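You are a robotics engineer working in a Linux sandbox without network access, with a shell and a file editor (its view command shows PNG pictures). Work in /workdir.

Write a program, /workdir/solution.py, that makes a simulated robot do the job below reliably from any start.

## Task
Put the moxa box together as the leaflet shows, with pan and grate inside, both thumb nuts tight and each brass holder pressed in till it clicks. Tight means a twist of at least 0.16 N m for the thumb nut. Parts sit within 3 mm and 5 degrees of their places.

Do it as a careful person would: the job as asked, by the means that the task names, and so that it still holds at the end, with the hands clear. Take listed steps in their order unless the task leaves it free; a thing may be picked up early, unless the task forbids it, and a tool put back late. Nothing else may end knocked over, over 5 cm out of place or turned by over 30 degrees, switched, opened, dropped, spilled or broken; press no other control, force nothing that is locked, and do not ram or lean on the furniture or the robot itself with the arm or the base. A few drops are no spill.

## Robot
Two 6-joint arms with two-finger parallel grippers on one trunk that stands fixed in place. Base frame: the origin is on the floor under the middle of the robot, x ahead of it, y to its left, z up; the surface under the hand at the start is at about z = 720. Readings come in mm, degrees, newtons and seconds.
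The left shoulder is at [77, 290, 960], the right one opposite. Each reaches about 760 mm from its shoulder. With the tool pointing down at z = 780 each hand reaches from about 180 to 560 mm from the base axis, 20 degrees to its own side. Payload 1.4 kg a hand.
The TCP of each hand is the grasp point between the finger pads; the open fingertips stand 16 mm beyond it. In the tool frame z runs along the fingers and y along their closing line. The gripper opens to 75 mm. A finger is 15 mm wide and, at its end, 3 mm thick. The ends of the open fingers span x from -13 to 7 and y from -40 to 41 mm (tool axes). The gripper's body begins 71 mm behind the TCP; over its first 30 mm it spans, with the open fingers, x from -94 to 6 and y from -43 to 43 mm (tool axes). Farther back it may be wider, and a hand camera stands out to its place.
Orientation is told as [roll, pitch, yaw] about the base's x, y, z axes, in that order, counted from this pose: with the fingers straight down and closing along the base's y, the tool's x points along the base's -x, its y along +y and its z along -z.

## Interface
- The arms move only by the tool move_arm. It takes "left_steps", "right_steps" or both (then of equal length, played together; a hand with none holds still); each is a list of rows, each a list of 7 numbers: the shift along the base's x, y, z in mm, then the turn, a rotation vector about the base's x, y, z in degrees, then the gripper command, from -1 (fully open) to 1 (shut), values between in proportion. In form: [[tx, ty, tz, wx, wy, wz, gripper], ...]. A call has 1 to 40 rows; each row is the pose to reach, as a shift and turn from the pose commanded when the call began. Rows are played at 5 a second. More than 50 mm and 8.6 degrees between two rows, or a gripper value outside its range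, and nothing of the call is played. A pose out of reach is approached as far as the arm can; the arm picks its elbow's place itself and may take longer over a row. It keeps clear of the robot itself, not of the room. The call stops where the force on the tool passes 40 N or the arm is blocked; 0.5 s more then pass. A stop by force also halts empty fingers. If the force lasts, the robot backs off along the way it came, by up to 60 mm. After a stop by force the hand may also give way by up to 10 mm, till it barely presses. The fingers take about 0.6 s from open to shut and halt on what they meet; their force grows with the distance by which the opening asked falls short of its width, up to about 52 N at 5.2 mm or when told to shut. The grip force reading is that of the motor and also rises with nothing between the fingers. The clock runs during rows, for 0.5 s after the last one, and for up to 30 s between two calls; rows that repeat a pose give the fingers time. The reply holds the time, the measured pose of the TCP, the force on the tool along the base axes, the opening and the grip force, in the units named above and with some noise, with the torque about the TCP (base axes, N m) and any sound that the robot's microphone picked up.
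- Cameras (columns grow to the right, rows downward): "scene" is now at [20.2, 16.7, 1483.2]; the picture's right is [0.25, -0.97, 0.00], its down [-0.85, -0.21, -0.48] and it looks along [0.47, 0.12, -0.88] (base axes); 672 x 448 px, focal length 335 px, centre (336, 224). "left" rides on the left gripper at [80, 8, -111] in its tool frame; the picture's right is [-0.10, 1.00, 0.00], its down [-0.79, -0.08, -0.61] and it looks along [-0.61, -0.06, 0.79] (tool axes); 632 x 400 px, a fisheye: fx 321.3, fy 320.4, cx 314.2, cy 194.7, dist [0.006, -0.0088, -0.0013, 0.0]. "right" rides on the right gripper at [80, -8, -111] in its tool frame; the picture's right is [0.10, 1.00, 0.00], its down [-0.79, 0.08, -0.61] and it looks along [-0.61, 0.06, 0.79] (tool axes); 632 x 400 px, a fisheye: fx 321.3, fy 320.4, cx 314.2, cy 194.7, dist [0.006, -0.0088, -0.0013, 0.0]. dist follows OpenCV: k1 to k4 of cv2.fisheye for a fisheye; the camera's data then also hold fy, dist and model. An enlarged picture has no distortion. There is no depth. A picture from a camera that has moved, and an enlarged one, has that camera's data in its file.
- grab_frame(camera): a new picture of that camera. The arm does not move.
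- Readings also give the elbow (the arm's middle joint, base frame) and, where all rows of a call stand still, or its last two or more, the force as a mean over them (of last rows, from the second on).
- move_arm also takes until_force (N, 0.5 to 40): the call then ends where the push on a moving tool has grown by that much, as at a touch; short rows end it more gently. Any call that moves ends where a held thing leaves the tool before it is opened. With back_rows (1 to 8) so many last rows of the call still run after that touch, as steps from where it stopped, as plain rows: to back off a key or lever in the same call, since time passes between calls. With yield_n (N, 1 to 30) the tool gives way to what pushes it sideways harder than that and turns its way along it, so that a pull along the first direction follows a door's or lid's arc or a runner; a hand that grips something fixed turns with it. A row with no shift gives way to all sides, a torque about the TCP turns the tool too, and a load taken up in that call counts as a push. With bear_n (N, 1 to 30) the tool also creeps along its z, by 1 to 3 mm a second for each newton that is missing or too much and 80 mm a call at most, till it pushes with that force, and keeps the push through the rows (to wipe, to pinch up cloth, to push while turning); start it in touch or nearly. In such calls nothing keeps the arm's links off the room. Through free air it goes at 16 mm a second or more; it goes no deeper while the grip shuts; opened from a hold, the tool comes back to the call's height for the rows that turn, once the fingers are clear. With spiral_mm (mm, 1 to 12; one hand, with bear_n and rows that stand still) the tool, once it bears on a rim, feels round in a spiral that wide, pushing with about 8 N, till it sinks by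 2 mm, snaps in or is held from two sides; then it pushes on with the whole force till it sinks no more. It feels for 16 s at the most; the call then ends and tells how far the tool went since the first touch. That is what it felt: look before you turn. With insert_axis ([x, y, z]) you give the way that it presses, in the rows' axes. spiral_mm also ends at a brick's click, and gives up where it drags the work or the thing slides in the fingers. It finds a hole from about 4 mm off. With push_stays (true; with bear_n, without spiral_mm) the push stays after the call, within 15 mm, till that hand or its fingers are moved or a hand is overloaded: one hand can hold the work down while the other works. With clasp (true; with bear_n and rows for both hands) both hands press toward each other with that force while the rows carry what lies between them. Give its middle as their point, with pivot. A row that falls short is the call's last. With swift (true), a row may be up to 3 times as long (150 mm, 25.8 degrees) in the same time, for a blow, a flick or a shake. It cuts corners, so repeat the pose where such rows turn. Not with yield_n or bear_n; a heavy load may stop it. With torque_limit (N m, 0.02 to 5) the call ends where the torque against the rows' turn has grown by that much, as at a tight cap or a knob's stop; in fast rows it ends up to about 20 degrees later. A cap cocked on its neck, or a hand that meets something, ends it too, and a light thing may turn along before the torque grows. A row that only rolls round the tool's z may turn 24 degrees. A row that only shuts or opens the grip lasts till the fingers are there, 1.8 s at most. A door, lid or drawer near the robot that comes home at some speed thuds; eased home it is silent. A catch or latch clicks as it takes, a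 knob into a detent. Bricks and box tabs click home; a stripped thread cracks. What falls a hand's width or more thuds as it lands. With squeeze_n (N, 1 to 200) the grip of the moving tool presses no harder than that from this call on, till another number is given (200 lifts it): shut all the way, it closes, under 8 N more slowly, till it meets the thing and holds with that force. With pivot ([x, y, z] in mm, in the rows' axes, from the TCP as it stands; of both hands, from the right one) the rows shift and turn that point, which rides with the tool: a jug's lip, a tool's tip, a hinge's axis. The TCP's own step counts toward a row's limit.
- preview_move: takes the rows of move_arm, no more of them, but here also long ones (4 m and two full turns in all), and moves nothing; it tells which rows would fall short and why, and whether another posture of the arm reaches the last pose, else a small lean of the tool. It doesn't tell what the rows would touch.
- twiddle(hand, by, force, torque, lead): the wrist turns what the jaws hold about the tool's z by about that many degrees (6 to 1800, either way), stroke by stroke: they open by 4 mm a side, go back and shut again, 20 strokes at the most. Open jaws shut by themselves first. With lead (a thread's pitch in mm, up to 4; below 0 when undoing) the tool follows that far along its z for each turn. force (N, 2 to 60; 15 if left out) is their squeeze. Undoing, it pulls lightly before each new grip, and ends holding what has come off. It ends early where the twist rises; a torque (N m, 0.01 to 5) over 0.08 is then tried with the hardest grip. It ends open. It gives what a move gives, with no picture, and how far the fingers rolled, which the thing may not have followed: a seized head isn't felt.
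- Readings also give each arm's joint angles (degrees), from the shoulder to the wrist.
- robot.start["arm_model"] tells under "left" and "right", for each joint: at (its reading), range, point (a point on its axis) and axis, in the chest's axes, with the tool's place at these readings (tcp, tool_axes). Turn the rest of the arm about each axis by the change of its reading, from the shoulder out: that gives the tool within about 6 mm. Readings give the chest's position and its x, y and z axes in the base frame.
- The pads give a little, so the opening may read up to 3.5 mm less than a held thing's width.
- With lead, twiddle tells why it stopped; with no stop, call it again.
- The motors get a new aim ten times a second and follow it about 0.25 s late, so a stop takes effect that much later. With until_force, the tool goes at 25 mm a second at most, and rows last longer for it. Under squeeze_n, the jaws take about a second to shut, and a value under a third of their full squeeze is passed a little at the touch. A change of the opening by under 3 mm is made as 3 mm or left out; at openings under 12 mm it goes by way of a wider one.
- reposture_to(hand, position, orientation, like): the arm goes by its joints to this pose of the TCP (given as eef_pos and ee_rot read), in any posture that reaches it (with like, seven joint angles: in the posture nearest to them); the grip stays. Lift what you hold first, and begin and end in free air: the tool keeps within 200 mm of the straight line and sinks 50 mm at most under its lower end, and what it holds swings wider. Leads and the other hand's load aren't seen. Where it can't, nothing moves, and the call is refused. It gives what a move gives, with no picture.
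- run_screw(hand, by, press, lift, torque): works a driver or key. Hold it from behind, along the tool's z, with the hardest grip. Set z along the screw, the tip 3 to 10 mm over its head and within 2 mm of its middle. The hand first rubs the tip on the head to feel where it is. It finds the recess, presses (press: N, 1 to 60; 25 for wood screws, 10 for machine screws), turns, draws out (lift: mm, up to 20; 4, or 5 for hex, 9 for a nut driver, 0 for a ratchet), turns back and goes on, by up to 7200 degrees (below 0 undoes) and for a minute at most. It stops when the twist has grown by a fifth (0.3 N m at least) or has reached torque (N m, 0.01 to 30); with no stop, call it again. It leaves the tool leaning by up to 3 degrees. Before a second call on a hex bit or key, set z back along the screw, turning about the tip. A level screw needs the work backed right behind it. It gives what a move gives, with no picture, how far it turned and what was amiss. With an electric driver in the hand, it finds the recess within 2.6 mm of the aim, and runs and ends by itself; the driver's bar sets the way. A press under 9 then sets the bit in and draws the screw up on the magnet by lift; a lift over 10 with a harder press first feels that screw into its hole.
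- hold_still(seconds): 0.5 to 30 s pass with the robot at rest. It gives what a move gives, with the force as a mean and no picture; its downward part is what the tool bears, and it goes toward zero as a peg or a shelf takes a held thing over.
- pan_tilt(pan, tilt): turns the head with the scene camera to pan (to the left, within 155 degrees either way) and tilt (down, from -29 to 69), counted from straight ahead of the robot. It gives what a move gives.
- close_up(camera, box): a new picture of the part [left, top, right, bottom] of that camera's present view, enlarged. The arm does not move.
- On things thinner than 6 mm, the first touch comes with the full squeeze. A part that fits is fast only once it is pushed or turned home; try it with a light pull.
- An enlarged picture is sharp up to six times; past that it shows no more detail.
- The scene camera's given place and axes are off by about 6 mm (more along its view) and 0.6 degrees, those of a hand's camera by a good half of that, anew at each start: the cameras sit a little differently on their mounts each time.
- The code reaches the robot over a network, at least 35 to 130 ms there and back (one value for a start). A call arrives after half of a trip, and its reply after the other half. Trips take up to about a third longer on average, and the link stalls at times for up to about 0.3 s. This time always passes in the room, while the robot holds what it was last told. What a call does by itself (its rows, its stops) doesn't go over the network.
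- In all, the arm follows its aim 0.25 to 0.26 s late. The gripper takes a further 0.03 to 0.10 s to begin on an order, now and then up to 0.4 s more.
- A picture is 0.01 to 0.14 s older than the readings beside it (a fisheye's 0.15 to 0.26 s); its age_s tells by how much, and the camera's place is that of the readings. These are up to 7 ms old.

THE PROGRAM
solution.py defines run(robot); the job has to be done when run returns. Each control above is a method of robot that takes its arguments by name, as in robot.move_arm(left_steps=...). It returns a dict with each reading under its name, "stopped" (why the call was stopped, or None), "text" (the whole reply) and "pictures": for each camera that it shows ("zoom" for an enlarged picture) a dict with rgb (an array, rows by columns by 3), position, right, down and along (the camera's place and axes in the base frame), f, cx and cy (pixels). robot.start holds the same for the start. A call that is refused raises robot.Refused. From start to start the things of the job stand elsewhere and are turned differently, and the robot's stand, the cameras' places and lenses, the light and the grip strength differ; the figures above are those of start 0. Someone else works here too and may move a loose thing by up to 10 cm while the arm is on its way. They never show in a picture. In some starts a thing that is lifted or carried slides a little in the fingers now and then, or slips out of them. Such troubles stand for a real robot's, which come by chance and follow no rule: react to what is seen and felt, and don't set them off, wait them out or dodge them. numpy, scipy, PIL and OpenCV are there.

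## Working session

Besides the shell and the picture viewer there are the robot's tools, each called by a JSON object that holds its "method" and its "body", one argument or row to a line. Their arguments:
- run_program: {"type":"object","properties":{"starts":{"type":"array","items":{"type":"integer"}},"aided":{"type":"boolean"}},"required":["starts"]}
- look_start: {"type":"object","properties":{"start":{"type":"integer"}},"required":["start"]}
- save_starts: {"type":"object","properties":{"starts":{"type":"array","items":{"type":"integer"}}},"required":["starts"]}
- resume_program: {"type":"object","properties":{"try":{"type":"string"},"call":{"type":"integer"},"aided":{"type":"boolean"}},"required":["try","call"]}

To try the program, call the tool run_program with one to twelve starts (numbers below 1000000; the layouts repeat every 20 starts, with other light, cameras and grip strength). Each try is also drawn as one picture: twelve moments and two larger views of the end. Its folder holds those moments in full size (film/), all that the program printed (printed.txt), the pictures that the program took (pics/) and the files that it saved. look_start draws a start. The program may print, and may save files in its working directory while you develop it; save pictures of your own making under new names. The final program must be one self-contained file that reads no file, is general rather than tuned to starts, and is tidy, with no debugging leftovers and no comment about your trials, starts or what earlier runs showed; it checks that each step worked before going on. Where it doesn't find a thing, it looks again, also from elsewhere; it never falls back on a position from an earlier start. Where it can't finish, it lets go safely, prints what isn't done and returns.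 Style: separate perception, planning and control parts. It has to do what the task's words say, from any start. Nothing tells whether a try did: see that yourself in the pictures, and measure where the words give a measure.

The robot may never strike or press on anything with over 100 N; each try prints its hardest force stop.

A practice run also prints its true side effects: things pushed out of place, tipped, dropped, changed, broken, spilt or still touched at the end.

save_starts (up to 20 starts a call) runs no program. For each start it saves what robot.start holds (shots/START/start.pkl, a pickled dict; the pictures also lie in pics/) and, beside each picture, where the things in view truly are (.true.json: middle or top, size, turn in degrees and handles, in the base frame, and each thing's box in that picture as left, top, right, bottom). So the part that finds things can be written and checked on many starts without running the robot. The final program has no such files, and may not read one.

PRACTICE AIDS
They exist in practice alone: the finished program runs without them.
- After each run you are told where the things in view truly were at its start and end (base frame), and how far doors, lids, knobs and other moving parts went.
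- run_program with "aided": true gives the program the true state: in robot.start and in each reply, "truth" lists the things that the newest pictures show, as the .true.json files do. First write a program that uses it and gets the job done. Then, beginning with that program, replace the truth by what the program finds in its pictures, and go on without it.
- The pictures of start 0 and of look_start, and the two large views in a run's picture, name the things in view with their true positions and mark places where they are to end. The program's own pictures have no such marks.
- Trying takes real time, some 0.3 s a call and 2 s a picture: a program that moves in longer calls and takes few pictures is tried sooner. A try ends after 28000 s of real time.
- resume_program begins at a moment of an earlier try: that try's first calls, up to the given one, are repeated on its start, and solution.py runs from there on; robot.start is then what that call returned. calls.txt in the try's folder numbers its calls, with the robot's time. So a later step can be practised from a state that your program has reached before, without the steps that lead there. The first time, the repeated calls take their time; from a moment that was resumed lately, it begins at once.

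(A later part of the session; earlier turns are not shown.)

```bash
cd /workdir && cat dev/harness.py; cat dev/presstab.sh dev/presslog.sh dev/brief.sh; ls runs | tail -30
```

```text
"""dev only: logging, overlays, checkpoints"""
import sys,os,time,pickle,io,traceback; sys.path.insert(0,'/workdir/dev')
import lib
from util import *
class Spy:
    def __init__(s,robot,n0=0):
        s.r=robot;s.n=n0;s.start=robot.start;s.Refused=robot.Refused;s.truth=[];s.t=robot.start.get('time',0);s.log=open('calls.log','w')
    def __getattr__(s,name):
        f=getattr(s.r,name)
        def g(**k):
            r=f(**k);s.n+=1;s.t=r.get('time',s.t)
            if r.get('truth'): s.truth=r['truth']['things'] if isinstance(r['truth'],dict) else r['truth']
            h='left' if 'left_steps' in k else 'right' if 'right_steps' in k else None
            if h:
                txt=[l for l in r['text'].split('\n') if l.strip() and not l.startswith(('left_','right_','time','chest','head pan','left joints','right joints'))]
                print(s.n,f't{s.t:.1f}',h,len(k[h+'_steps']),{a:b for a,b in k.items() if 'steps' not in a},r[h+'_eef_pos'],r[h+'_ee_rot'],'F',r[h+'_contact_force'],'M',r[h+'_wrist_torque'],'w',r[h+'_width'],r[h+'_finger_force'],r['stopped'] or '',*txt,file=s.log,flush=True)
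            else: print(s.n,name,k,file=s.log,flush=True)
            return r
        return g
SPY=None;JOB=None;K=[0]
def say(*a):
    print(f'[{SPY.n} t{SPY.t:.0f}]',*a,flush=True);print('#',*a,file=SPY.log,flush=True)
def true_err(b):
    key=b.shape.name.split()[-1];tr=SPY.truth
    bd=[t for t in tr if t['name'].endswith('board')]
    if bd: JOB.y0=bd[0]['centre'][1]
    c=[t for t in tr if t['name'].split()[-1]==key]
    if not c or not hasattr(JOB,'y0'): return '?'
    W=pose(at=(488,JOB.y0,720))@inv(JOB.scene.pose);p=apply(W,b.middle);t=min(c,key=lambda t:norm(p-t['centre']))
    return f"err{(p-t['centre']).round(1)} tilt {deg(b.tilt):.1f}/{t['tilt']} yaw {deg(heading((W@b.pose)[:3,0]))-90:.1f}/{t['yaw']}"
def true_of(b):
    key=b.shape.name.split()[-1];c=[t for t in SPY.truth if t['name'].split()[-1]==key]
    if not c or not hasattr(JOB,'y0'): return None
    W=JOB.scene.pose@inv(pose(at=(488,JOB.y0,720)));t=min(c,key=lambda t:norm(b.middle-apply(W,t['centre'])));return apply(W,t['centre']),t['tilt']
def keep(tag,views,*rest):
    import copy;os.makedirs('fits',exist_ok=True);vs=[]
    for v in views:
        v=copy.copy(v);v.rgb=cv2.imencode('.png',v.rgb.astype(np.uint8))[1];v.hidden=cv2.imencode('.png',v.hidden)[1];v.tones=None;vs.append(v)
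    P(open(f'fits/{SPY.n:04d}_{K[0]}_{tag}.pkl','wb')).dump((vs,*rest))
def unkeep(f):
    vs,*rest=U(open(f,'rb')).load()
    for v in vs: v.rgb=cv2.imdecode(v.rgb,1).astype(np.float32);v.hidden=cv2.imdecode(v.hidden,0);v.tones=cv2.GaussianBlur(v.rgb@TONES,(0,0),0.7)
    return (vs,*rest)
def snap(view,bodies,others,tag):
    K[0]+=1;os.makedirs('ov',exist_ok=True)
    draw(view,bodies,others,k=1 if not view.fisheye else 2,name=f'ov/{SPY.n:04d}_{K[0]}_{tag}.jpg')
def wrap_(obj,name,after):
    f=getattr(obj,name);f=getattr(f,'orig',f)
    def g(*a,**k):
        r=f(*a,**k);after(r,*a,**k);return r
    g.orig=f;setattr(obj,name,g)
LAST={}
def install():
    def fb(r,views,body,others,*a,**k): LAST.update(fit=r,views=views,body=body,others=others,args=a)
    wrap_(lib,'fit_body',fb)
    def shown(tag):
        def after(r,*a,**k):
            if tag=='find' and r: LAST['fit']=lib.fit_body.orig(LAST['views'],r,LAST['others'],spreads(.05,.05),1,1);LAST['body']=a[3]
            if tag=='held' and r: A=LAST['args'];LAST['fit']=lib.fit_body.orig(LAST['views'],r,LAST['others'],spreads(.05,.05),1,1);LAST['body']=a[1].load
            f=LAST['fit'];b=LAST['body'].at(f.pose);d=step_between(LAST['body'].pose,f.pose,b.middle)
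            say(tag,b.shape.name,'OK' if r else 'FAIL',f'm{f.match:.2f} n{f.count:.0f} moved',d[:3].round(1),deg(d[3:]).round(1),true_err(b))
            snap(LAST['views'][0],[b],LAST['others'],tag);keep(tag,LAST['views'],LAST['body'],LAST['others'],LAST['args'],true_of(b))
        return after
    wrap_(lib,'find_again',shown('find'));wrap_(lib,'see_held',shown('held'));wrap_(lib,'see_seated',shown('seated'))
    wrap_(lib.Arm,'settle',lambda r,arm,*a,**k:say('settle',r[:3].round(1),deg(r[3:]).round(1),'lag',deg(arm.lag).round(1)))
    wrap_(lib.HandCamera,'learn_pose',lambda r,cam,views,scene,held=None:(say('pose',r,'rest',cam.model.state[22:25].round(1),deg(cam.model.state[25:]).round(2)),r or snap(views[0],scene.fixtures,scene.bodies(*scene.fixtures),'pose')))
    from u14 import show
    lib.print=lambda *a:say('MISHAP',*a)
    wrap_(lib,'lower',lambda r,arm,T,*a:say('lower short',round(r,1),(T[:2,3]-arm.tool[:2,3]).round(1)))
    wrap_(lib,'next_feel',lambda r,m:m and say('missed',m[-1][:2].round(1),'next',r[:2]))
    wrap_(lib,'still_there',lambda r,sc,v,b,l:(not r or b in sc.seated) and say('still',r,b.shape.name,b.middle.round(),round(LAST['fit'].match,2)))
    wrap_(lib,'press',lambda r,sc,w:say('press',True,w.arm.width));wrap_(lib,'to_press',lambda r,*a:say('PRESS',r and (r.arm.side,round(deg(heading(-r.pick.tool[:3,0]))),round(deg(angle_between(r.pick.tool[:3,2],-UP))),round(r.toil,1))))
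    wrap_(lib,'twist_firmly',lambda r,way,sw:say('firm',r[0]>lib.FIRM_TWIST,round(deg(r[1])),round(r[0],2)))
    wrap_(lib,'to_turn',lambda r,*a:say('TURN',r and show(r),r and round(deg(r.turn_to(r.drop.tool)))))
    wrap_(lib,'survey',lambda r,sc,h:say('survey',len(sc.loose),[f'{b.shape.name[-4:]}{b.middle[:2].round()}t{deg(b.tilt):.0f}:{m:.2f}' for b,m in sc.loose.items() if m<lib.SURE]))
    wrap_(lib.Job,'fill',lambda r,job,seat:(say('FILLED' if r else 'GAVE UP',seat.shape.name),save(str(job.scene.seats.index(seat)))))
    wrap_(lib,'next_transfer',lambda r,*a:say('PLAN',show(r) if r else None))
NAMES={id(v):k for k,v in vars(lib).items() if isinstance(v,(lib.Shape,))}
class P(pickle.Pickler):
    def persistent_id(s,o): return 'robot' if o is SPY else NAMES.get(id(o))
class U(pickle.Unpickler):
    def persistent_load(s,k): return SPY if k=='robot' else getattr(lib,k)
def save(tag,*extra):
    for a in JOB.arms: a.reply={k:v for k,v in a.reply.items() if k!='pictures'}
    P(open(f'ck_{SPY.n}_{tag}.pkl','wb')).dump((JOB,SPY.n,extra));say('CHECKPOINT',tag)
def whole(robot,ck=None,first=0,last=99):
    job,_=begin(robot,ck)
    try:
        if not ck: job.get_bearings();save('b')
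        if all(job.fill(s) for s in job.scene.seats[first:last] if not s.done) and last==99: say('LAST LOOK',job.last_look())
        job.withdraw()
        say('RESULT',[int(s.done) for s in job.scene.seats])
    except Exception: say('CRASH',traceback.format_exc())
    pass
def begin(robot,ck=None):
    global SPY,JOB
    SPY=Spy(robot);install()
    if ck:
        JOB,SPY.n,extra=U(open('/workdir/runs/'+ck,'rb')).load()
        if not hasattr(JOB,'amiss'):
            JOB.amiss=False
            for a in JOB.arms: a.setbacks=[]
            for s in JOB.scene.seats:
                s.fast=s.__dict__.pop('done') and s.shape in (NUT,HOLDER);s.turned=0.
                if s.shape is STICK: s.place=(0,0,5);s.depth=27
        JOB.errand=None
        JOB.ear=lib.Ear()
        for a in JOB.arms: a.ear=JOB.ear
        for a,o in zip(JOB.arms,JOB.arms[::-1]): o.linkage.keep_off(parking(JOB.scene.pose[1,3],a.side)[:3,3])
        return JOB,extra
    JOB=lib.Job(SPY);return JOB,()
def stress(robot,which,ck=None,seed=None,lo=0.,hi=1.):
    """drops each part once on purpose, on its way to the seat; nuts are not tightened"""
    job,_=begin(robot,ck)
    rng=np.random.default_rng(seed if seed is not None else int(abs(robot.start['left_eef_pos'][0])*1000+abs(robot.start['right_eef_pos'][2])*10))
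    todo={'n':0};travel=lib.Arm.travel
    def drop_travel(arm,T,bodies,opening=None):
        if not(arm.held and todo['n'] and job.errand and job.errand.seat): return travel(arm,T,bodies,opening)
        todo['n']-=1
        path=arm.through(route(arm,arm.command(T)-arm.lag,arm.width,bodies));f=rng.uniform(lo,hi);k=max(1,int(len(path)*f))
        arm.run(path[:k]);p=arm.load.middle;arm.run([path[k-1]]*3,arm.width+8);arm.run([path[k-1]]*5,0)
        say('DROPPED',arm.held.shape.name,round(f,2),p.round(),arm.reply.get('heard'));raise Mishap('forced drop')
    lib.Arm.travel=drop_travel
    fin=lib.Job.finish
    def finish(j,seat):
        if seat.shape is NUT: seat.fast=False;seat.__class__=type('S',(lib.Seat,),{'done':property(lambda s:bool(s.part))})
        else: fin(j,seat)
    lib.Job.finish=finish
    globals()['save']=lambda *a:None
    try:
        if not ck: job.get_bearings()
        out=[]
        for i,s in enumerate(job.scene.seats):
            if i not in which and not (i in (1,2) and max(which)>2): continue
            todo['n']=int(i in which);ok=job.fill(s) if not s.host or s.host.part else None;out.append((i,ok))
            if not ok:
                job.withdraw();job.amiss=False;job.robot.grab_frame(camera='scene');say('TRUTH',[(t['name'][-6:],t['centre'],t['tilt']) for t in SPY.truth if t['name'].split()[-1]==s.shape.name.split()[-1]])
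                if s.shape in PLATES: break
        job.withdraw();say('RESULT',[i for i,ok in out if not ok])
    except Exception: say('CRASH',traceback.format_exc())
    print(' '*1400)
#!/bin/bash
# one line a press: plan, short, pushes, sounds
for d in /workdir/runs/$1*; do echo "== $(basename $d)"; awk '/^# PRESS/{p=1;line=$0;n=0;low=0;snd=""} p&&/^# lower/{low=1;line=line" short "$4" "$5$6$7;next} p&&low&&/^[0-9]+ t/{n++; if($0~/heard/){match($0,/heard: [a-z]*/);snd=snd" "substr($0,RSTART+7,RLENGTH-7)"@"n}; if($0~/stopped/)snd=snd" STOP@"n} p&&/^# (press|MISHAP)/{print line,"calls",n,snd,$0;p=0}' $d/calls.log | sed 's/np.float64//' | cut -c1-170; done
#!/bin/bash
for d in /workdir/runs/$1*; do echo "== $d"; awk '/^# PRESS/{p=1} p&&!/grab_frame|close_up|^# pose/{print} /^# (FILLED|GAVE)/{p=0}' $d/calls.log | sed 's/stops so far.*//' | cut -c1-${W:-190}; done
#!/bin/bash
# brief.sh RUN : the unusual lines of each start
for d in /workdir/runs/$1*; do echo "=== $(basename $d) $(grep -c '' $d/printed.txt) lines; $(grep -E 'RESULT' $d/printed.txt)"; grep -E "MISHAP|DROPPED|TRUTH|missed|GAVE|firm|FAIL|CRASH|press False|still False|PLAN None|board az|pose False|Error" $d/printed.txt | cut -c1-150; grep -h "heard" $d/calls.log | grep -v "heard: snap" | awk '{print "   call",$1,$2,$(NF-1),$NF}'; done
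031_start204
031_start206
031_start210
031_start211
031_start213
031_start217
031_start218
032_start204
033_start204
034_start204
035_start24
036_start24
037_start132
037_start204
037_start206
037_start210
037_start34
037_start43
038_start300
038_start301
038_start302
038_start305
038_start307
038_start308
038_start309
038_start311
038_start313
038_start315
038_start317
038_start318
```

```bash
cd /workdir && cat src/50_planning.py
```

```text
# ======================================================================================
# Planning: grips
# ======================================================================================

@dataclass(frozen=True)
class Handle:
    """A round stretch of a part that the pads can bear on, in heights above the end that is down."""
    width: float
    low: float
    high: float
    tips: tuple                 # how far down the fingertips may go
    squeeze: float = 200        # no limit
    flipped: bool = False       # whether the part's top is the end that is down

    def turn(self, upright):
        """An upright part, turned the way up that this handle is meant for."""
        return upright.flipped if self.flipped else upright


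HANDLES = {PAN: [Handle(16, 2, 18, (6,))], GRATE: [Handle(16, 4, 18, (7,))], LID: [Handle(22, 10, 36, (15,))],
           NUT: [Handle(24.6, 0, 16, (3.5, 8)), Handle(24.6, 2, 18, (3.5, 8), flipped=True)],
           HOLDER: [Handle(31, 18, 32, (20.5, 15)), Handle(24, 14, 31, (17,), flipped=True)],
           STICK: [Handle(18, 0, 90, (62,), 12), Handle(18, 0, 90, (62,), 12, flipped=True)]}
PAD_POINTS = [(-1, 0, 9), (1, 0, 13)]       # where a part's axis may cross the pads (tool axes)
APPROACH_GAP, RELEASE_GAP = 6.0, 4.0        # between an open finger and the part
MOUTH, WEDGE = UP * 29.5, np.array([-1.5, 0, 9.0])       # these meet when the fingertips sit in a holder's mouth
WEDGE_OPENING = 4.0
SPINS = rad(np.arange(0, 360, 15))


@dataclass(eq=False)
class Grip:
    """A way to hold a part."""
    handle: Handle
    hold: np.ndarray            # the part's pose in the tool's axes
    lean: float                 # between the fingers and the part's axis, in degrees
    cost: float

    def tool(self, part, spin=0.0):
        """The tool's pose at a part, turned about the part's axis."""
        return part.pose @ pose(rot_z(spin)) @ inv(self.hold)

    def spin_of(self, part, T):
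        """The spin that brings the tool nearest to a pose."""
        R = part.pose[:3, :3].T @ T[:3, :3] @ self.hold[:3, :3]
        return np.arctan2(R[1, 0] - R[0, 1], R[0, 0] + R[1, 1])


@functools.cache
def grips(shape):
    """The grips that have the fingers on either side of a part's axis, with enough of it on the pads."""
    found, widest = [], 115 if shape is HOLDER else 90 if shape.round else 70
    for handle, pad, lean in itertools.product(HANDLES[shape], PAD_POINTS, range(-widest, widest + 1, 5)):
        R = aimed(0, rad(lean))
        for tips in handle.tips:
            drop = -((np.array([(7, 0, 16), (-5, 0, 16)]) - pad) @ R[2]).min()
            T = pose(R, UP * (tips + drop) - R @ pad)
            x, _, z = apply(inv(T), np.outer(np.arange(handle.low, handle.high, 0.5), UP)).T
            bearing = 0.5 * np.sum((x < 6) & (z < 15) & (z > -5) & (x > z - 19.5))
            held = handle.turn(Body(shape, inv(T)))
            if bearing >= 4 and held.distance(hand_balls(handle.width + 1)[0]).min() > 0:
                found.append(Grip(handle, held.pose, lean, 0.12 * max(0, 10 - bearing) + 0.012 * abs(lean - 25)))
    return found


# ======================================================================================
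# Planning: room and reach
# ======================================================================================

def gaps(points, radii, bodies):
    """How near some balls come to each body that is anywhere near them."""
    middle = points.mean(0)
    reach = norm(points - middle, axis=1).max() + np.max(radii) + 30
    return np.array([np.min(body.distance(points) - radii) for body in bodies if body.distance(middle) < reach] + [99])


def hand_gaps(T, width, bodies):
    centres, radii = hand_balls(round(width))
    return gaps(apply(T, centres), radii, bodies)


def crowding(T, width, bodies):
    """The cost of how near the hand comes to things."""
    room = hand_gaps(T, width, bodies)
    return np.inf if room.min() < 1.2 else 0.1 * np.maximum(8 - room, 0).sum()


def strain(arm, T, rise):
    """The cost of an arm's posture at a tool pose, which it has to leave by rising."""
    q = arm.model.rough_joints(T)
    slack = arm.linkage.slack(q)
    if slack > rad(2):
        risen = arm.model.rough_joints(shifted(T, UP * rise))
        slack = min(slack, arm.linkage.slack(risen) + rad(4))
    close_by = T[0, 3] < 400 or norm(T[:2, 3] - arm.linkage.neighbour.outline.centre) < 330
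    if slack <= rad(2) or close_by and min(arm.linkage.room(q), arm.linkage.room(risen)) < 8:
        return np.inf
    shyness = sum(2 * np.exp(-(norm(T[:3, 3] - S[:3, 3]) / 30) ** 2 - (norm(T[:3, :3] - S[:3, :3]) / 0.5) ** 2)
                  for S in arm.setbacks)
    return 3 * max(0, 1 - slack / rad(25)) ** 2 + 0.25 * (q[4] ** 2 + q[5] ** 2 / 2) + shyness


def cheapest(options, further_cost):
    """The best of (cost, choice) pairs, where a further cost is slow to work out; or None."""
    best = (np.inf, None)
    for cost, choice in sorted(options, key=lambda option: option[0]):
        if cost >= best[0]:
            break
        best = min(best, (cost + further_cost(choice), choice), key=lambda option: option[0])
    return best[1]


@dataclass(eq=False)
class Stop:
    """A pose of the hand at which it takes or leaves a part."""
    tool: np.ndarray
    cost: float
    width: float
    obstacles: list

    def crowding(self):
        return crowding(self.tool, self.width, self.obstacles)


def stops(arm, grip, part, spins, gap, rise, obstacles):
    """The poses in reach at which the hand has a part in a grip, by the index of their spin."""
    tools = [grip.tool(part, spin) for spin in spins]
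    costs = [strain(arm, T, rise) if T[2, 2] < -0.3 else np.inf for T in tools]
    return {k: Stop(T, cost, grip.handle.width + 2 * gap, [part, *obstacles])
            for k, (T, cost) in enumerate(zip(tools, costs)) if cost < np.inf}


def pick_stops(scene, arm, grip, part):
    levelled_y = part.at(pose(rot_z(heading(part.axis)) @ rot_y(part.tilt), part.pose[:3, 3]))
    return stops(arm, grip, levelled_y if part.shape.round else part, SPINS, APPROACH_GAP, 50, scene.bodies(part))


def seat_stops(scene, arm, grip, seat, spins, *but):
    return stops(arm, grip, grip.handle.turn(scene.goal(seat)), spins, RELEASE_GAP, seat.hover, scene.bodies(*but))


# ======================================================================================
# Planning: which arm takes a part, how, and where to
# ======================================================================================

SHARED = np.array([400.0, 30, TABLE_HEIGHT])        # both arms reach round here with ease
# The tilts, in degrees, at which a round part may be let go on the board, and what each costs.
TILT_COSTS = {HOLDER: {0: 0, 9: 0.3, 18: 0.9, 81: 3, 95: 3.2, 108: 3.5, 180: 7},
              NUT: {0: 0, 9: 0.3, 18: 0.9, 27: 1.3, 81: 3, 95: 3.2, 108: 3.5, 180: 7},
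              STICK: {0: 1, 90: 0, 180: 1}}


@dataclass(eq=False)
class Transfer:
    """An arm takes a part to a seat or, with no seat, to where it is easier to take."""
    arm: "Arm"
    part: Body
    grip: Grip
    pick: Stop
    drop: Stop
    seat: Seat = None

    @property
    def toil(self):
        """How awkward it is to take the part."""
        return self.pick.cost + self.pick.crowding

    def crowding(self):
        return self.pick.crowding if self.pick.crowding == np.inf else self.pick.crowding + self.drop.crowding

    def turn_to(self, T):
        """How far the hand turns clockwise about the part's axis, from where it takes the part to a pose."""
        return wrap(self.grip.spin_of(self.part, self.pick.tool) - self.grip.spin_of(self.part, T))


def transfers(scene, arms, part, drops_of, seat=None):
    """All pairs of a pick and a drop, with their costs; a plate has to keep its heading or turn half round."""
    for arm, grip in itertools.product(arms, grips(part.shape)):
        picks = pick_stops(scene, arm, grip, part)
        for (k, drop), (i, pick) in itertools.product(drops_of(arm, grip) if picks else [], picks.items()):
            if part.shape.round or (i - k) % (len(SPINS) // 2) == 0:
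                yield grip.cost + pick.cost + 1.5 * drop.cost, Transfer(arm, part, grip, pick, drop, seat)


def to_seat(scene, arms, part, seat):
    """The best transfer that brings a part to a seat in one go, or None."""
    def drops_of(arm, grip):
        usable = grip.lean >= 10 and (part.shape is STICK or not grip.handle.flipped)
        found = seat_stops(scene, arm, grip, seat, SPINS, part) if usable else {}
        for stop in found.values():         # at a steep lean the camera sees a top edge on, and judges it less well
            stop.cost += 0.02 * abs(grip.lean - 25) * (part.shape in (NUT, HOLDER))
        return found.items()

    return cheapest(transfers(scene, arms, part, drops_of, seat), Transfer.crowding)


def free_spots(scene, part):
    """The part as it would stand on free places of the board: where both arms reach, and near each."""
    others = scene.bodies(part, scene.booth, scene.board)
    spots = [part.at(scene.pose @ pose(at=(x, y, 14))) for x in (-120, -90, -60) for y in range(-390, 391, 30)]
    free = [spot for spot in spots if scene.board.distance(spot.skin * [1, 1, 0] + UP * spot.pose[2, 3]).max() < 5
            and gaps(spot.skin, 0, others).min() > (20 if part.shape in PLATES else 35)]
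    anchors = SHARED + [(0, 0, 0), (0, 70, 0), (-100, -270, 0), (-100, 230, 0)] if free else []
    return list(dict.fromkeys(min(free, key=lambda spot: norm(spot.middle - anchor)) for anchor in anchors))


def righting_cost(scene, arms, part):
    """How hard it is to take a lying part so that it can then be stood up."""
    steep = [grip for grip in grips(part.shape) if grip.lean in (-45, 55) and not grip.handle.flipped]
    return min((stop.cost + stop.crowding + (grip.lean < 0) for arm, grip in itertools.product(arms, steep)
                for stop in stops(arm, grip, part, [0.0, np.pi], APPROACH_GAP, 50, scene.bodies()).values()), default=6)


def to_board(scene, arms, part):
    """The best transfer that sets a part down on the board, as near to upright as the hand can turn it."""
    spots, others, tilts = free_spots(scene, part), scene.bodies(part), TILT_COSTS.get(part.shape)

    @functools.cache
    def laid(spot, azimuth, tilt):
        R = rot_z(rad(azimuth)) @ rot_y(rad(tilt))
        return rested(scene, part.at(pose(R, spot.middle - R @ part.shape.middle)), part)

    @functools.cache
    def what_follows(spot, azimuth, tilt):
        if not 45 < abs(tilt) < 135:
            return norm(spot.middle - SHARED) / 150
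        lying = laid(spot, azimuth, np.sign(tilt) * (90 if part.shape is STICK else 85))
        clear = gaps(lying.skin, 0, scene.bodies(part, scene.booth, scene.board)).min() > 15
        return min(righting_cost(scene, arms, lying), 6) if clear else np.inf

    def tilted_drops(arm, grip):
        for tilt in [sign * tilt for tilt in tilts for sign in (1, -1)[:1 + (0 < tilt < 180)]]:
            lean = wrap(grip.lean - tilt + 180 * grip.handle.flipped, 360)
            for spot, azimuth in itertools.product(spots, range(0, 360, 30)) if -36 < lean < 46 else []:
                for stop in stops(arm, grip, laid(spot, azimuth, tilt), [0.0], RELEASE_GAP, 50, others).values():
                    stop.cost += tilts[abs(tilt)] + what_follows(spot, azimuth, tilt)
                    yield 0, stop

    def flat_drops(arm, grip):
        return [item for spot in spots for item in stops(arm, grip, spot, SPINS, RELEASE_GAP, 50, others).items()]

    return cheapest(transfers(scene, arms, part, tilted_drops if tilts else flat_drops), Transfer.crowding)


def to_stand(scene, arms, stick):
    """The best transfer that brings a stick to the empty stand that is handiest, and handier than its own."""
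    for stand in sorted(scene.stands, key=lambda stand: -stand.middle[1]):
        if stand is scene.stand_of(stick):
            break
        if all(scene.stand_of(other) is not stand for other in scene.loose):
            way = to_seat(scene, arms, stick, Seat(STICK, apply(inv(scene.box.pose), stand.pose[:3, 3]), 18))
            if way:
                return way
    return None


def toward_seat(scene, arms, part, seat):
    """The transfer that brings a part to a seat or, where that is hard, to a better place; or None."""
    direct = to_seat(scene, arms, part, seat)
    at_ease = part.shape.round and part.tilt < 0.2 and norm((part.middle - SHARED)[:2]) < 100
    if direct and (at_ease or direct.grip.cost + direct.toil < 3):
        return direct
    detour = to_stand(scene, arms, part) if part.shape is STICK else None
    if not detour and not (direct and part.shape is STICK):
        detour = to_board(scene, arms, part)
    return detour if not direct or detour and detour.toil < direct.toil - 1.5 else direct


def next_transfer(scene, arms, seat):
    """What to do next to fill a seat, or None where no part can be taken."""
    def awkwardness(part):
        return 4 * (scene.loose[part] < SURE) + round(part.tilt / 1.2) + norm(part.middle - arms[0].linkage.base) / 500

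    parts = sorted((part for part in scene.loose if part.shape is seat.shape), key=awkwardness)
    return next(filter(None, (toward_seat(scene, arms, part, seat) for part in parts)), None)


def to_press(scene, arms, seat):
    """The best way to set the fingertips into a holder's mouth, or None; a hand that leans less presses harder."""
    mouth, others, options = apply(seat.part.pose, MOUTH), scene.bodies(seat.part, scene.host(seat)), []
    for arm, lean, azimuth in itertools.product(arms, range(15, 46, 5), SPINS):
        R = aimed(azimuth, rad(lean))
        T = pose(R, mouth - R @ WEDGE)
        stop = Stop(T, strain(arm, T, 50) + 0.06 * abs(lean - 20), WEDGE_OPENING, others)
        options.append((stop.cost, Transfer(arm, seat.part, None, stop, stop, seat)))
    return cheapest(options, Transfer.crowding)


def to_turn(scene, arms, seat):
    """The longest stroke by which a hand can turn a nut clockwise, or None."""
    nut, spins, best = scene.goal(seat, 1.5), rad(np.arange(180, -180, -7.5)), (0, None)
    for arm, grip in itertools.product(arms, grips(NUT)):
        if 15 <= grip.lean <= 45 and not grip.handle.flipped:
            found = stops(arm, grip, nut, spins, APPROACH_GAP, 50, scene.bodies(seat.part))
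            free = [k for k, stop in found.items() if stop.cost < 2.3 and stop.crowding < 2.5]
            run = max(np.split(free, np.flatnonzero(np.diff(free) > 1) + 1), key=len)
            run = run[max(0, len(run) - 21) // 2:][:21]
            worth = len(run) - 8 * grip.cost
            if len(run) > 4 and worth > best[0]:
                best = (worth, Transfer(arm, nut, grip, found[run[0]], found[run[-1]], seat))
    return best[1]


# ======================================================================================
# Planning: paths
# ======================================================================================

def ramp(arm, a, b, speed=1.0):
    """Joint rows from a to b that start and end gently; speed is a share of the fastest."""
    probes = [arm.linkage.tool(a + t * (b - a)) for t in np.linspace(0, 1, 7)]
    steps = np.array([step_between(A, B, A[:3, 3]) for A, B in zip(probes, probes[1:])])
    rows = 6 * max(norm(steps[:, :3], axis=1).max() / 45, norm(steps[:, 3:], axis=1).max() / rad(8)) / speed
    pace = np.ones(int(np.ceil(rows)) + 1)
    pace[[0, -1]] = 0.5
    return [a + t * (b - a) for t in np.cumsum(pace) / pace.sum()]


def in_short_steps(arm, a, b):
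    """Joint rows after a up to b: b alone, unless that is a longer step than the robot takes."""
    A = arm.linkage.tool(a)
    step = step_between(A, arm.linkage.tool(b), A[:3, 3])
    if norm(step[:3]) < 49 and norm(step[3:]) < rad(8.5):
        return [b]
    return in_short_steps(arm, a, (a + b) / 2) + in_short_steps(arm, (a + b) / 2, b)


def next_feel(misses):
    """Where to try next, from where a seat is thought to be, after the part has landed on its rim at these."""
    spots = np.array(list(itertools.product(np.arange(-4, 4.1, 0.5), repeat=2)))
    odds = (1 + (spots ** 2).sum(1) / 8) ** -3
    for miss in misses:
        odds *= 1 - 0.65 * np.exp(-((spots - miss[:2]) ** 2).sum(1) / 1.8)
    return np.r_[spots[odds.argmax()], 0]


def room_at(arm, q, width, bodies):
    """How far the hand, and what it holds, are from the nearest thing."""
    T = arm.model.tool(q)
    room = min(hand_gaps(T, width, bodies).min(), arm.linkage.room(q) + 20)
    return min(room, gaps(apply(T, arm.held.skin), 0, bodies).min()) if arm.held else room


def lifted(arm, q, height):
    """The joints with the tool raised to a height; it draws in where the arm ends, and leans where the wrist does."""
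    T = arm.model.tool(q)
    inward = unit((arm.linkage.base - T[:3, 3]) * [1, 1, 0])
    for back in range(0, 121, 15):
        raised_q = arm.model.joints(shifted(T, UP * max(height - T[2, 3], 0) + back * inward))
        if raised_q is not None and raised_q[2] > arm.linkage.KINK + rad(10):
            return arm.linkage.within_stops(raised_q)
    return q


def route(arm, goal, width, bodies):
    """The corners of the lowest clear path to some joints, or of the clearest."""
    start, best = arm.joints, (-np.inf, None)
    wanted = min(22, *(room_at(arm, q, width, bodies) - 3 for q in (start, goal)))
    lowest = min(arm.model.tool(q)[2, 3] for q in (start, goal))
    for height in lowest + np.arange(0, 280, 30):
        corners = [start, lifted(arm, start, height), lifted(arm, goal, height), goal]
        room = np.inf
        for leg, (a, b) in enumerate(zip(corners, corners[1:])):
            for t in spread(norm(b - a), 0.04):
                needed = wanted if leg != 1 else min(22, wanted + 100 * norm(b - a) * min(t, 1 - t))
                room = min(room, room_at(arm, a + t * (b - a), width, bodies) - needed)
        best = max(best, (room, corners[1:]), key=lambda option: option[0])
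        if room >= 0:
            break
    return best[1]


def run_up(arm, q, bodies):
    """From how far off each joint sets out for the last stretch, so that it comes from one side."""
    T = arm.linkage.tool(q)
    up = np.linalg.lstsq(arm.linkage.jacobian(q, T[:3, 3]), [0, 0, 12, 0, 0, 0], rcond=None)[0]
    size = np.clip(abs(up), rad(1.1), rad(8))

    def cost(lead):
        room = room_at(arm, q + lead, arm.width, bodies)
        return norm(arm.linkage.tool(q + lead)[:2, 3] - T[:2, 3]) + 4 * max(0, 10 - room)

    return min((size * [a, *np.where(up[1:4] < 0, -1, 1), b, 1] for a in (1, -1) for b in (1, -1)), key=cost)


def parking(board_y, side):
    """Where a hand waits, out of the other's way and of the head's view."""
    azimuth, y = (20, board_y + 330) if side == "left" else (-10, board_y - 490)
    return pose(aimed(rad(azimuth), rad(10)), (230, y, 1030))


def lookouts(scene, arm):
    """Poses from which a hand's camera sees its side of the table, and past the box."""
    side = arm.linkage.outward
    poses = [pose(aimed(rad(side * azimuth), rad(lean)), apply(scene.pose, (x, side * y - 100 * (side < 0), 230)))
             for x, y, azimuth, lean in ((-60, 250, 0, 35), (-110, 40, -15, 20), (90, 170, -25, 50), (90, 50, -10, 45))]
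    return [T for T in poses if strain(arm, T, 0) < np.inf]


def tips_clear(T, part):
    """How far the hand has to rise from a pose for its fingertips to be over a part."""
    near = part.skin[norm((part.skin - T[:3, 3])[:, :2], axis=1) < 35]
    return near[:, 2].max() + 3 - apply(T, [(7, 0, 16), (-5, 0, 16)])[:, 2].min()
```

```bash
cd /workdir && ls runs/038_start305 runs/038_start300 | head -70; cat shots/0/pics/*scene*.true.json | head -80
```

```text
runs/038_start300:
calls.log
calls.txt
ck_113_2.pkl
ck_211_3.pkl
ck_391_4.pkl
ck_40_b.pkl
ck_429_5.pkl
ck_467_6.pkl
ck_529_7.pkl
ck_617_8.pkl
ck_63_0.pkl
ck_643_9.pkl
ck_670_10.pkl
ck_694_11.pkl
ck_722_12.pkl
ck_88_1.pkl
film
film.png
fits
ov
pics
printed.txt
solution.py

runs/038_start305:
calls.log
calls.txt
ck_104_1.pkl
ck_1142_8.pkl
ck_132_2.pkl
ck_246_3.pkl
ck_343_4.pkl
ck_392_5.pkl
ck_440_6.pkl
ck_46_b.pkl
ck_491_7.pkl
ck_74_0.pkl
film
film.png
fits
ov
pics
printed.txt
solution.py
{"time_s": 0.0, "things": [{"name": "ash pan", "centre": [388.0, 340.0, 743.0], "size": [118.0, 90.0, 18.0], "yaw": -90.0, "tilt": 0, "foot_top_z": [734.0, 752.0], "box": [224, 196, 279, 235]}, {"name": "ember grate", "centre": [393.0, 500.0, 743.0], "size": [134.0, 106.0, 18.0], "yaw": -90.0, "tilt": 0, "foot_top_z": [734.0, 752.0], "box": [173, 179, 227, 223]}, {"name": "moxa box lid", "centre": [543.0, 400.0, 752.0], "size": [180.0, 128.0, 36.0], "yaw": -90.0, "tilt": 0, "foot_top_z": [734.0, 770.0], "box": [213, 142, 289, 189]}, {"name": "moxa stick", "centre": [478.0, -55.0, 779.0], "size": [18.0, 18.0, 90.0], "yaw": -90.0, "tilt": 0, "foot_top_z": [734.0, 824.0], "box": [405, 196, 419, 218]}, {"name": "moxa stick", "centre": [478.0, -118.0, 779.0], "size": [18.0, 18.0, 90.0], "yaw": -90.0, "tilt": 0, "foot_top_z": [734.0, 824.0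], "box": [430, 202, 446, 223]}, {"name": "moxa stick", "centre": [478.0, -181.0, 779.0], "size": [18.0, 18.0, 90.0], "yaw": -90.0, "tilt": 0, "foot_top_z": [734.0, 824.0], "box": [460, 207, 473, 229]}, {"name": "moxa stick", "centre": [478.0, -244.0, 779.0], "size": [18.0, 18.0, 90.0], "yaw": -90.0, "tilt": 0, "foot_top_z": [734.0, 824.0], "box": [481, 214, 500, 234]}, {"name": "thumb nut", "centre": [419.0, 130.0, 743.0], "size": [25.0, 25.0, 18.0], "yaw": -149.0, "tilt": 0, "foot_top_z": [734.0, 752.0], "box": [328, 215, 338, 226]}, {"name": "thumb nut", "centre": [319.0, 183.0, 732.0], "size": [25.0, 25.0, 18.0], "yaw": 91.0, "tilt": 87, "foot_top_z": [715.0, 749.0], "box": [297, 247, 308, 258]}, {"name": "brass holder", "centre": [591.0, -44.0, 750.0], "size": [31.0, 31.0, 32.0], "yaw": -35.0, "tilt": 0, "foot_top_z": [734.0, 766.0], "box": [406, 171, 418, 186]}, {"name": "brass holder", "centre": [458.0, 60.0, 750.0], "size": [31.0, 31.0, 32.0], "yaw": -62.0, "tilt": 0, "foot_top_z": [734.0, 766.0], "box": [357, 204, 370, 219]}, {"name": "brass holder", "centre": [299.0, -14.0, 734.0], "size": [31.0, 31.0, 32.0], "yaw": -72.0, "tilt": 81, "foot_top_z": [711.0, 756.0], "box": [373, 270, 387, 287]}, {"name": "brass holder", "centre": [358.0, -338.0, 736.0], "size": [31.0, 31.0, 32.0], "yaw": 113.0, "tilt": 180, "foot_top_z": [720.0, 752.0], "box": [512, 280, 530, 295]}, {"name": "moxa box work board", "centre": [488.0, 150.0, 736.0], "size": [860.0, 320.0, 32.0], "yaw": -90.0, "tilt": 0, "foot_top_z": [720.0, 752.0], "box": [172, 136, 497, 294]}, {"name": "moxa box", "centre": [568.0, 150.0, 775.0], "size": [180.0, 128.0, 82.0], "yaw": -90.0, "tilt": 0, "foot_top_z": [734.0, 816.0], "box": [333, 141, 378, 200]}]}
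```

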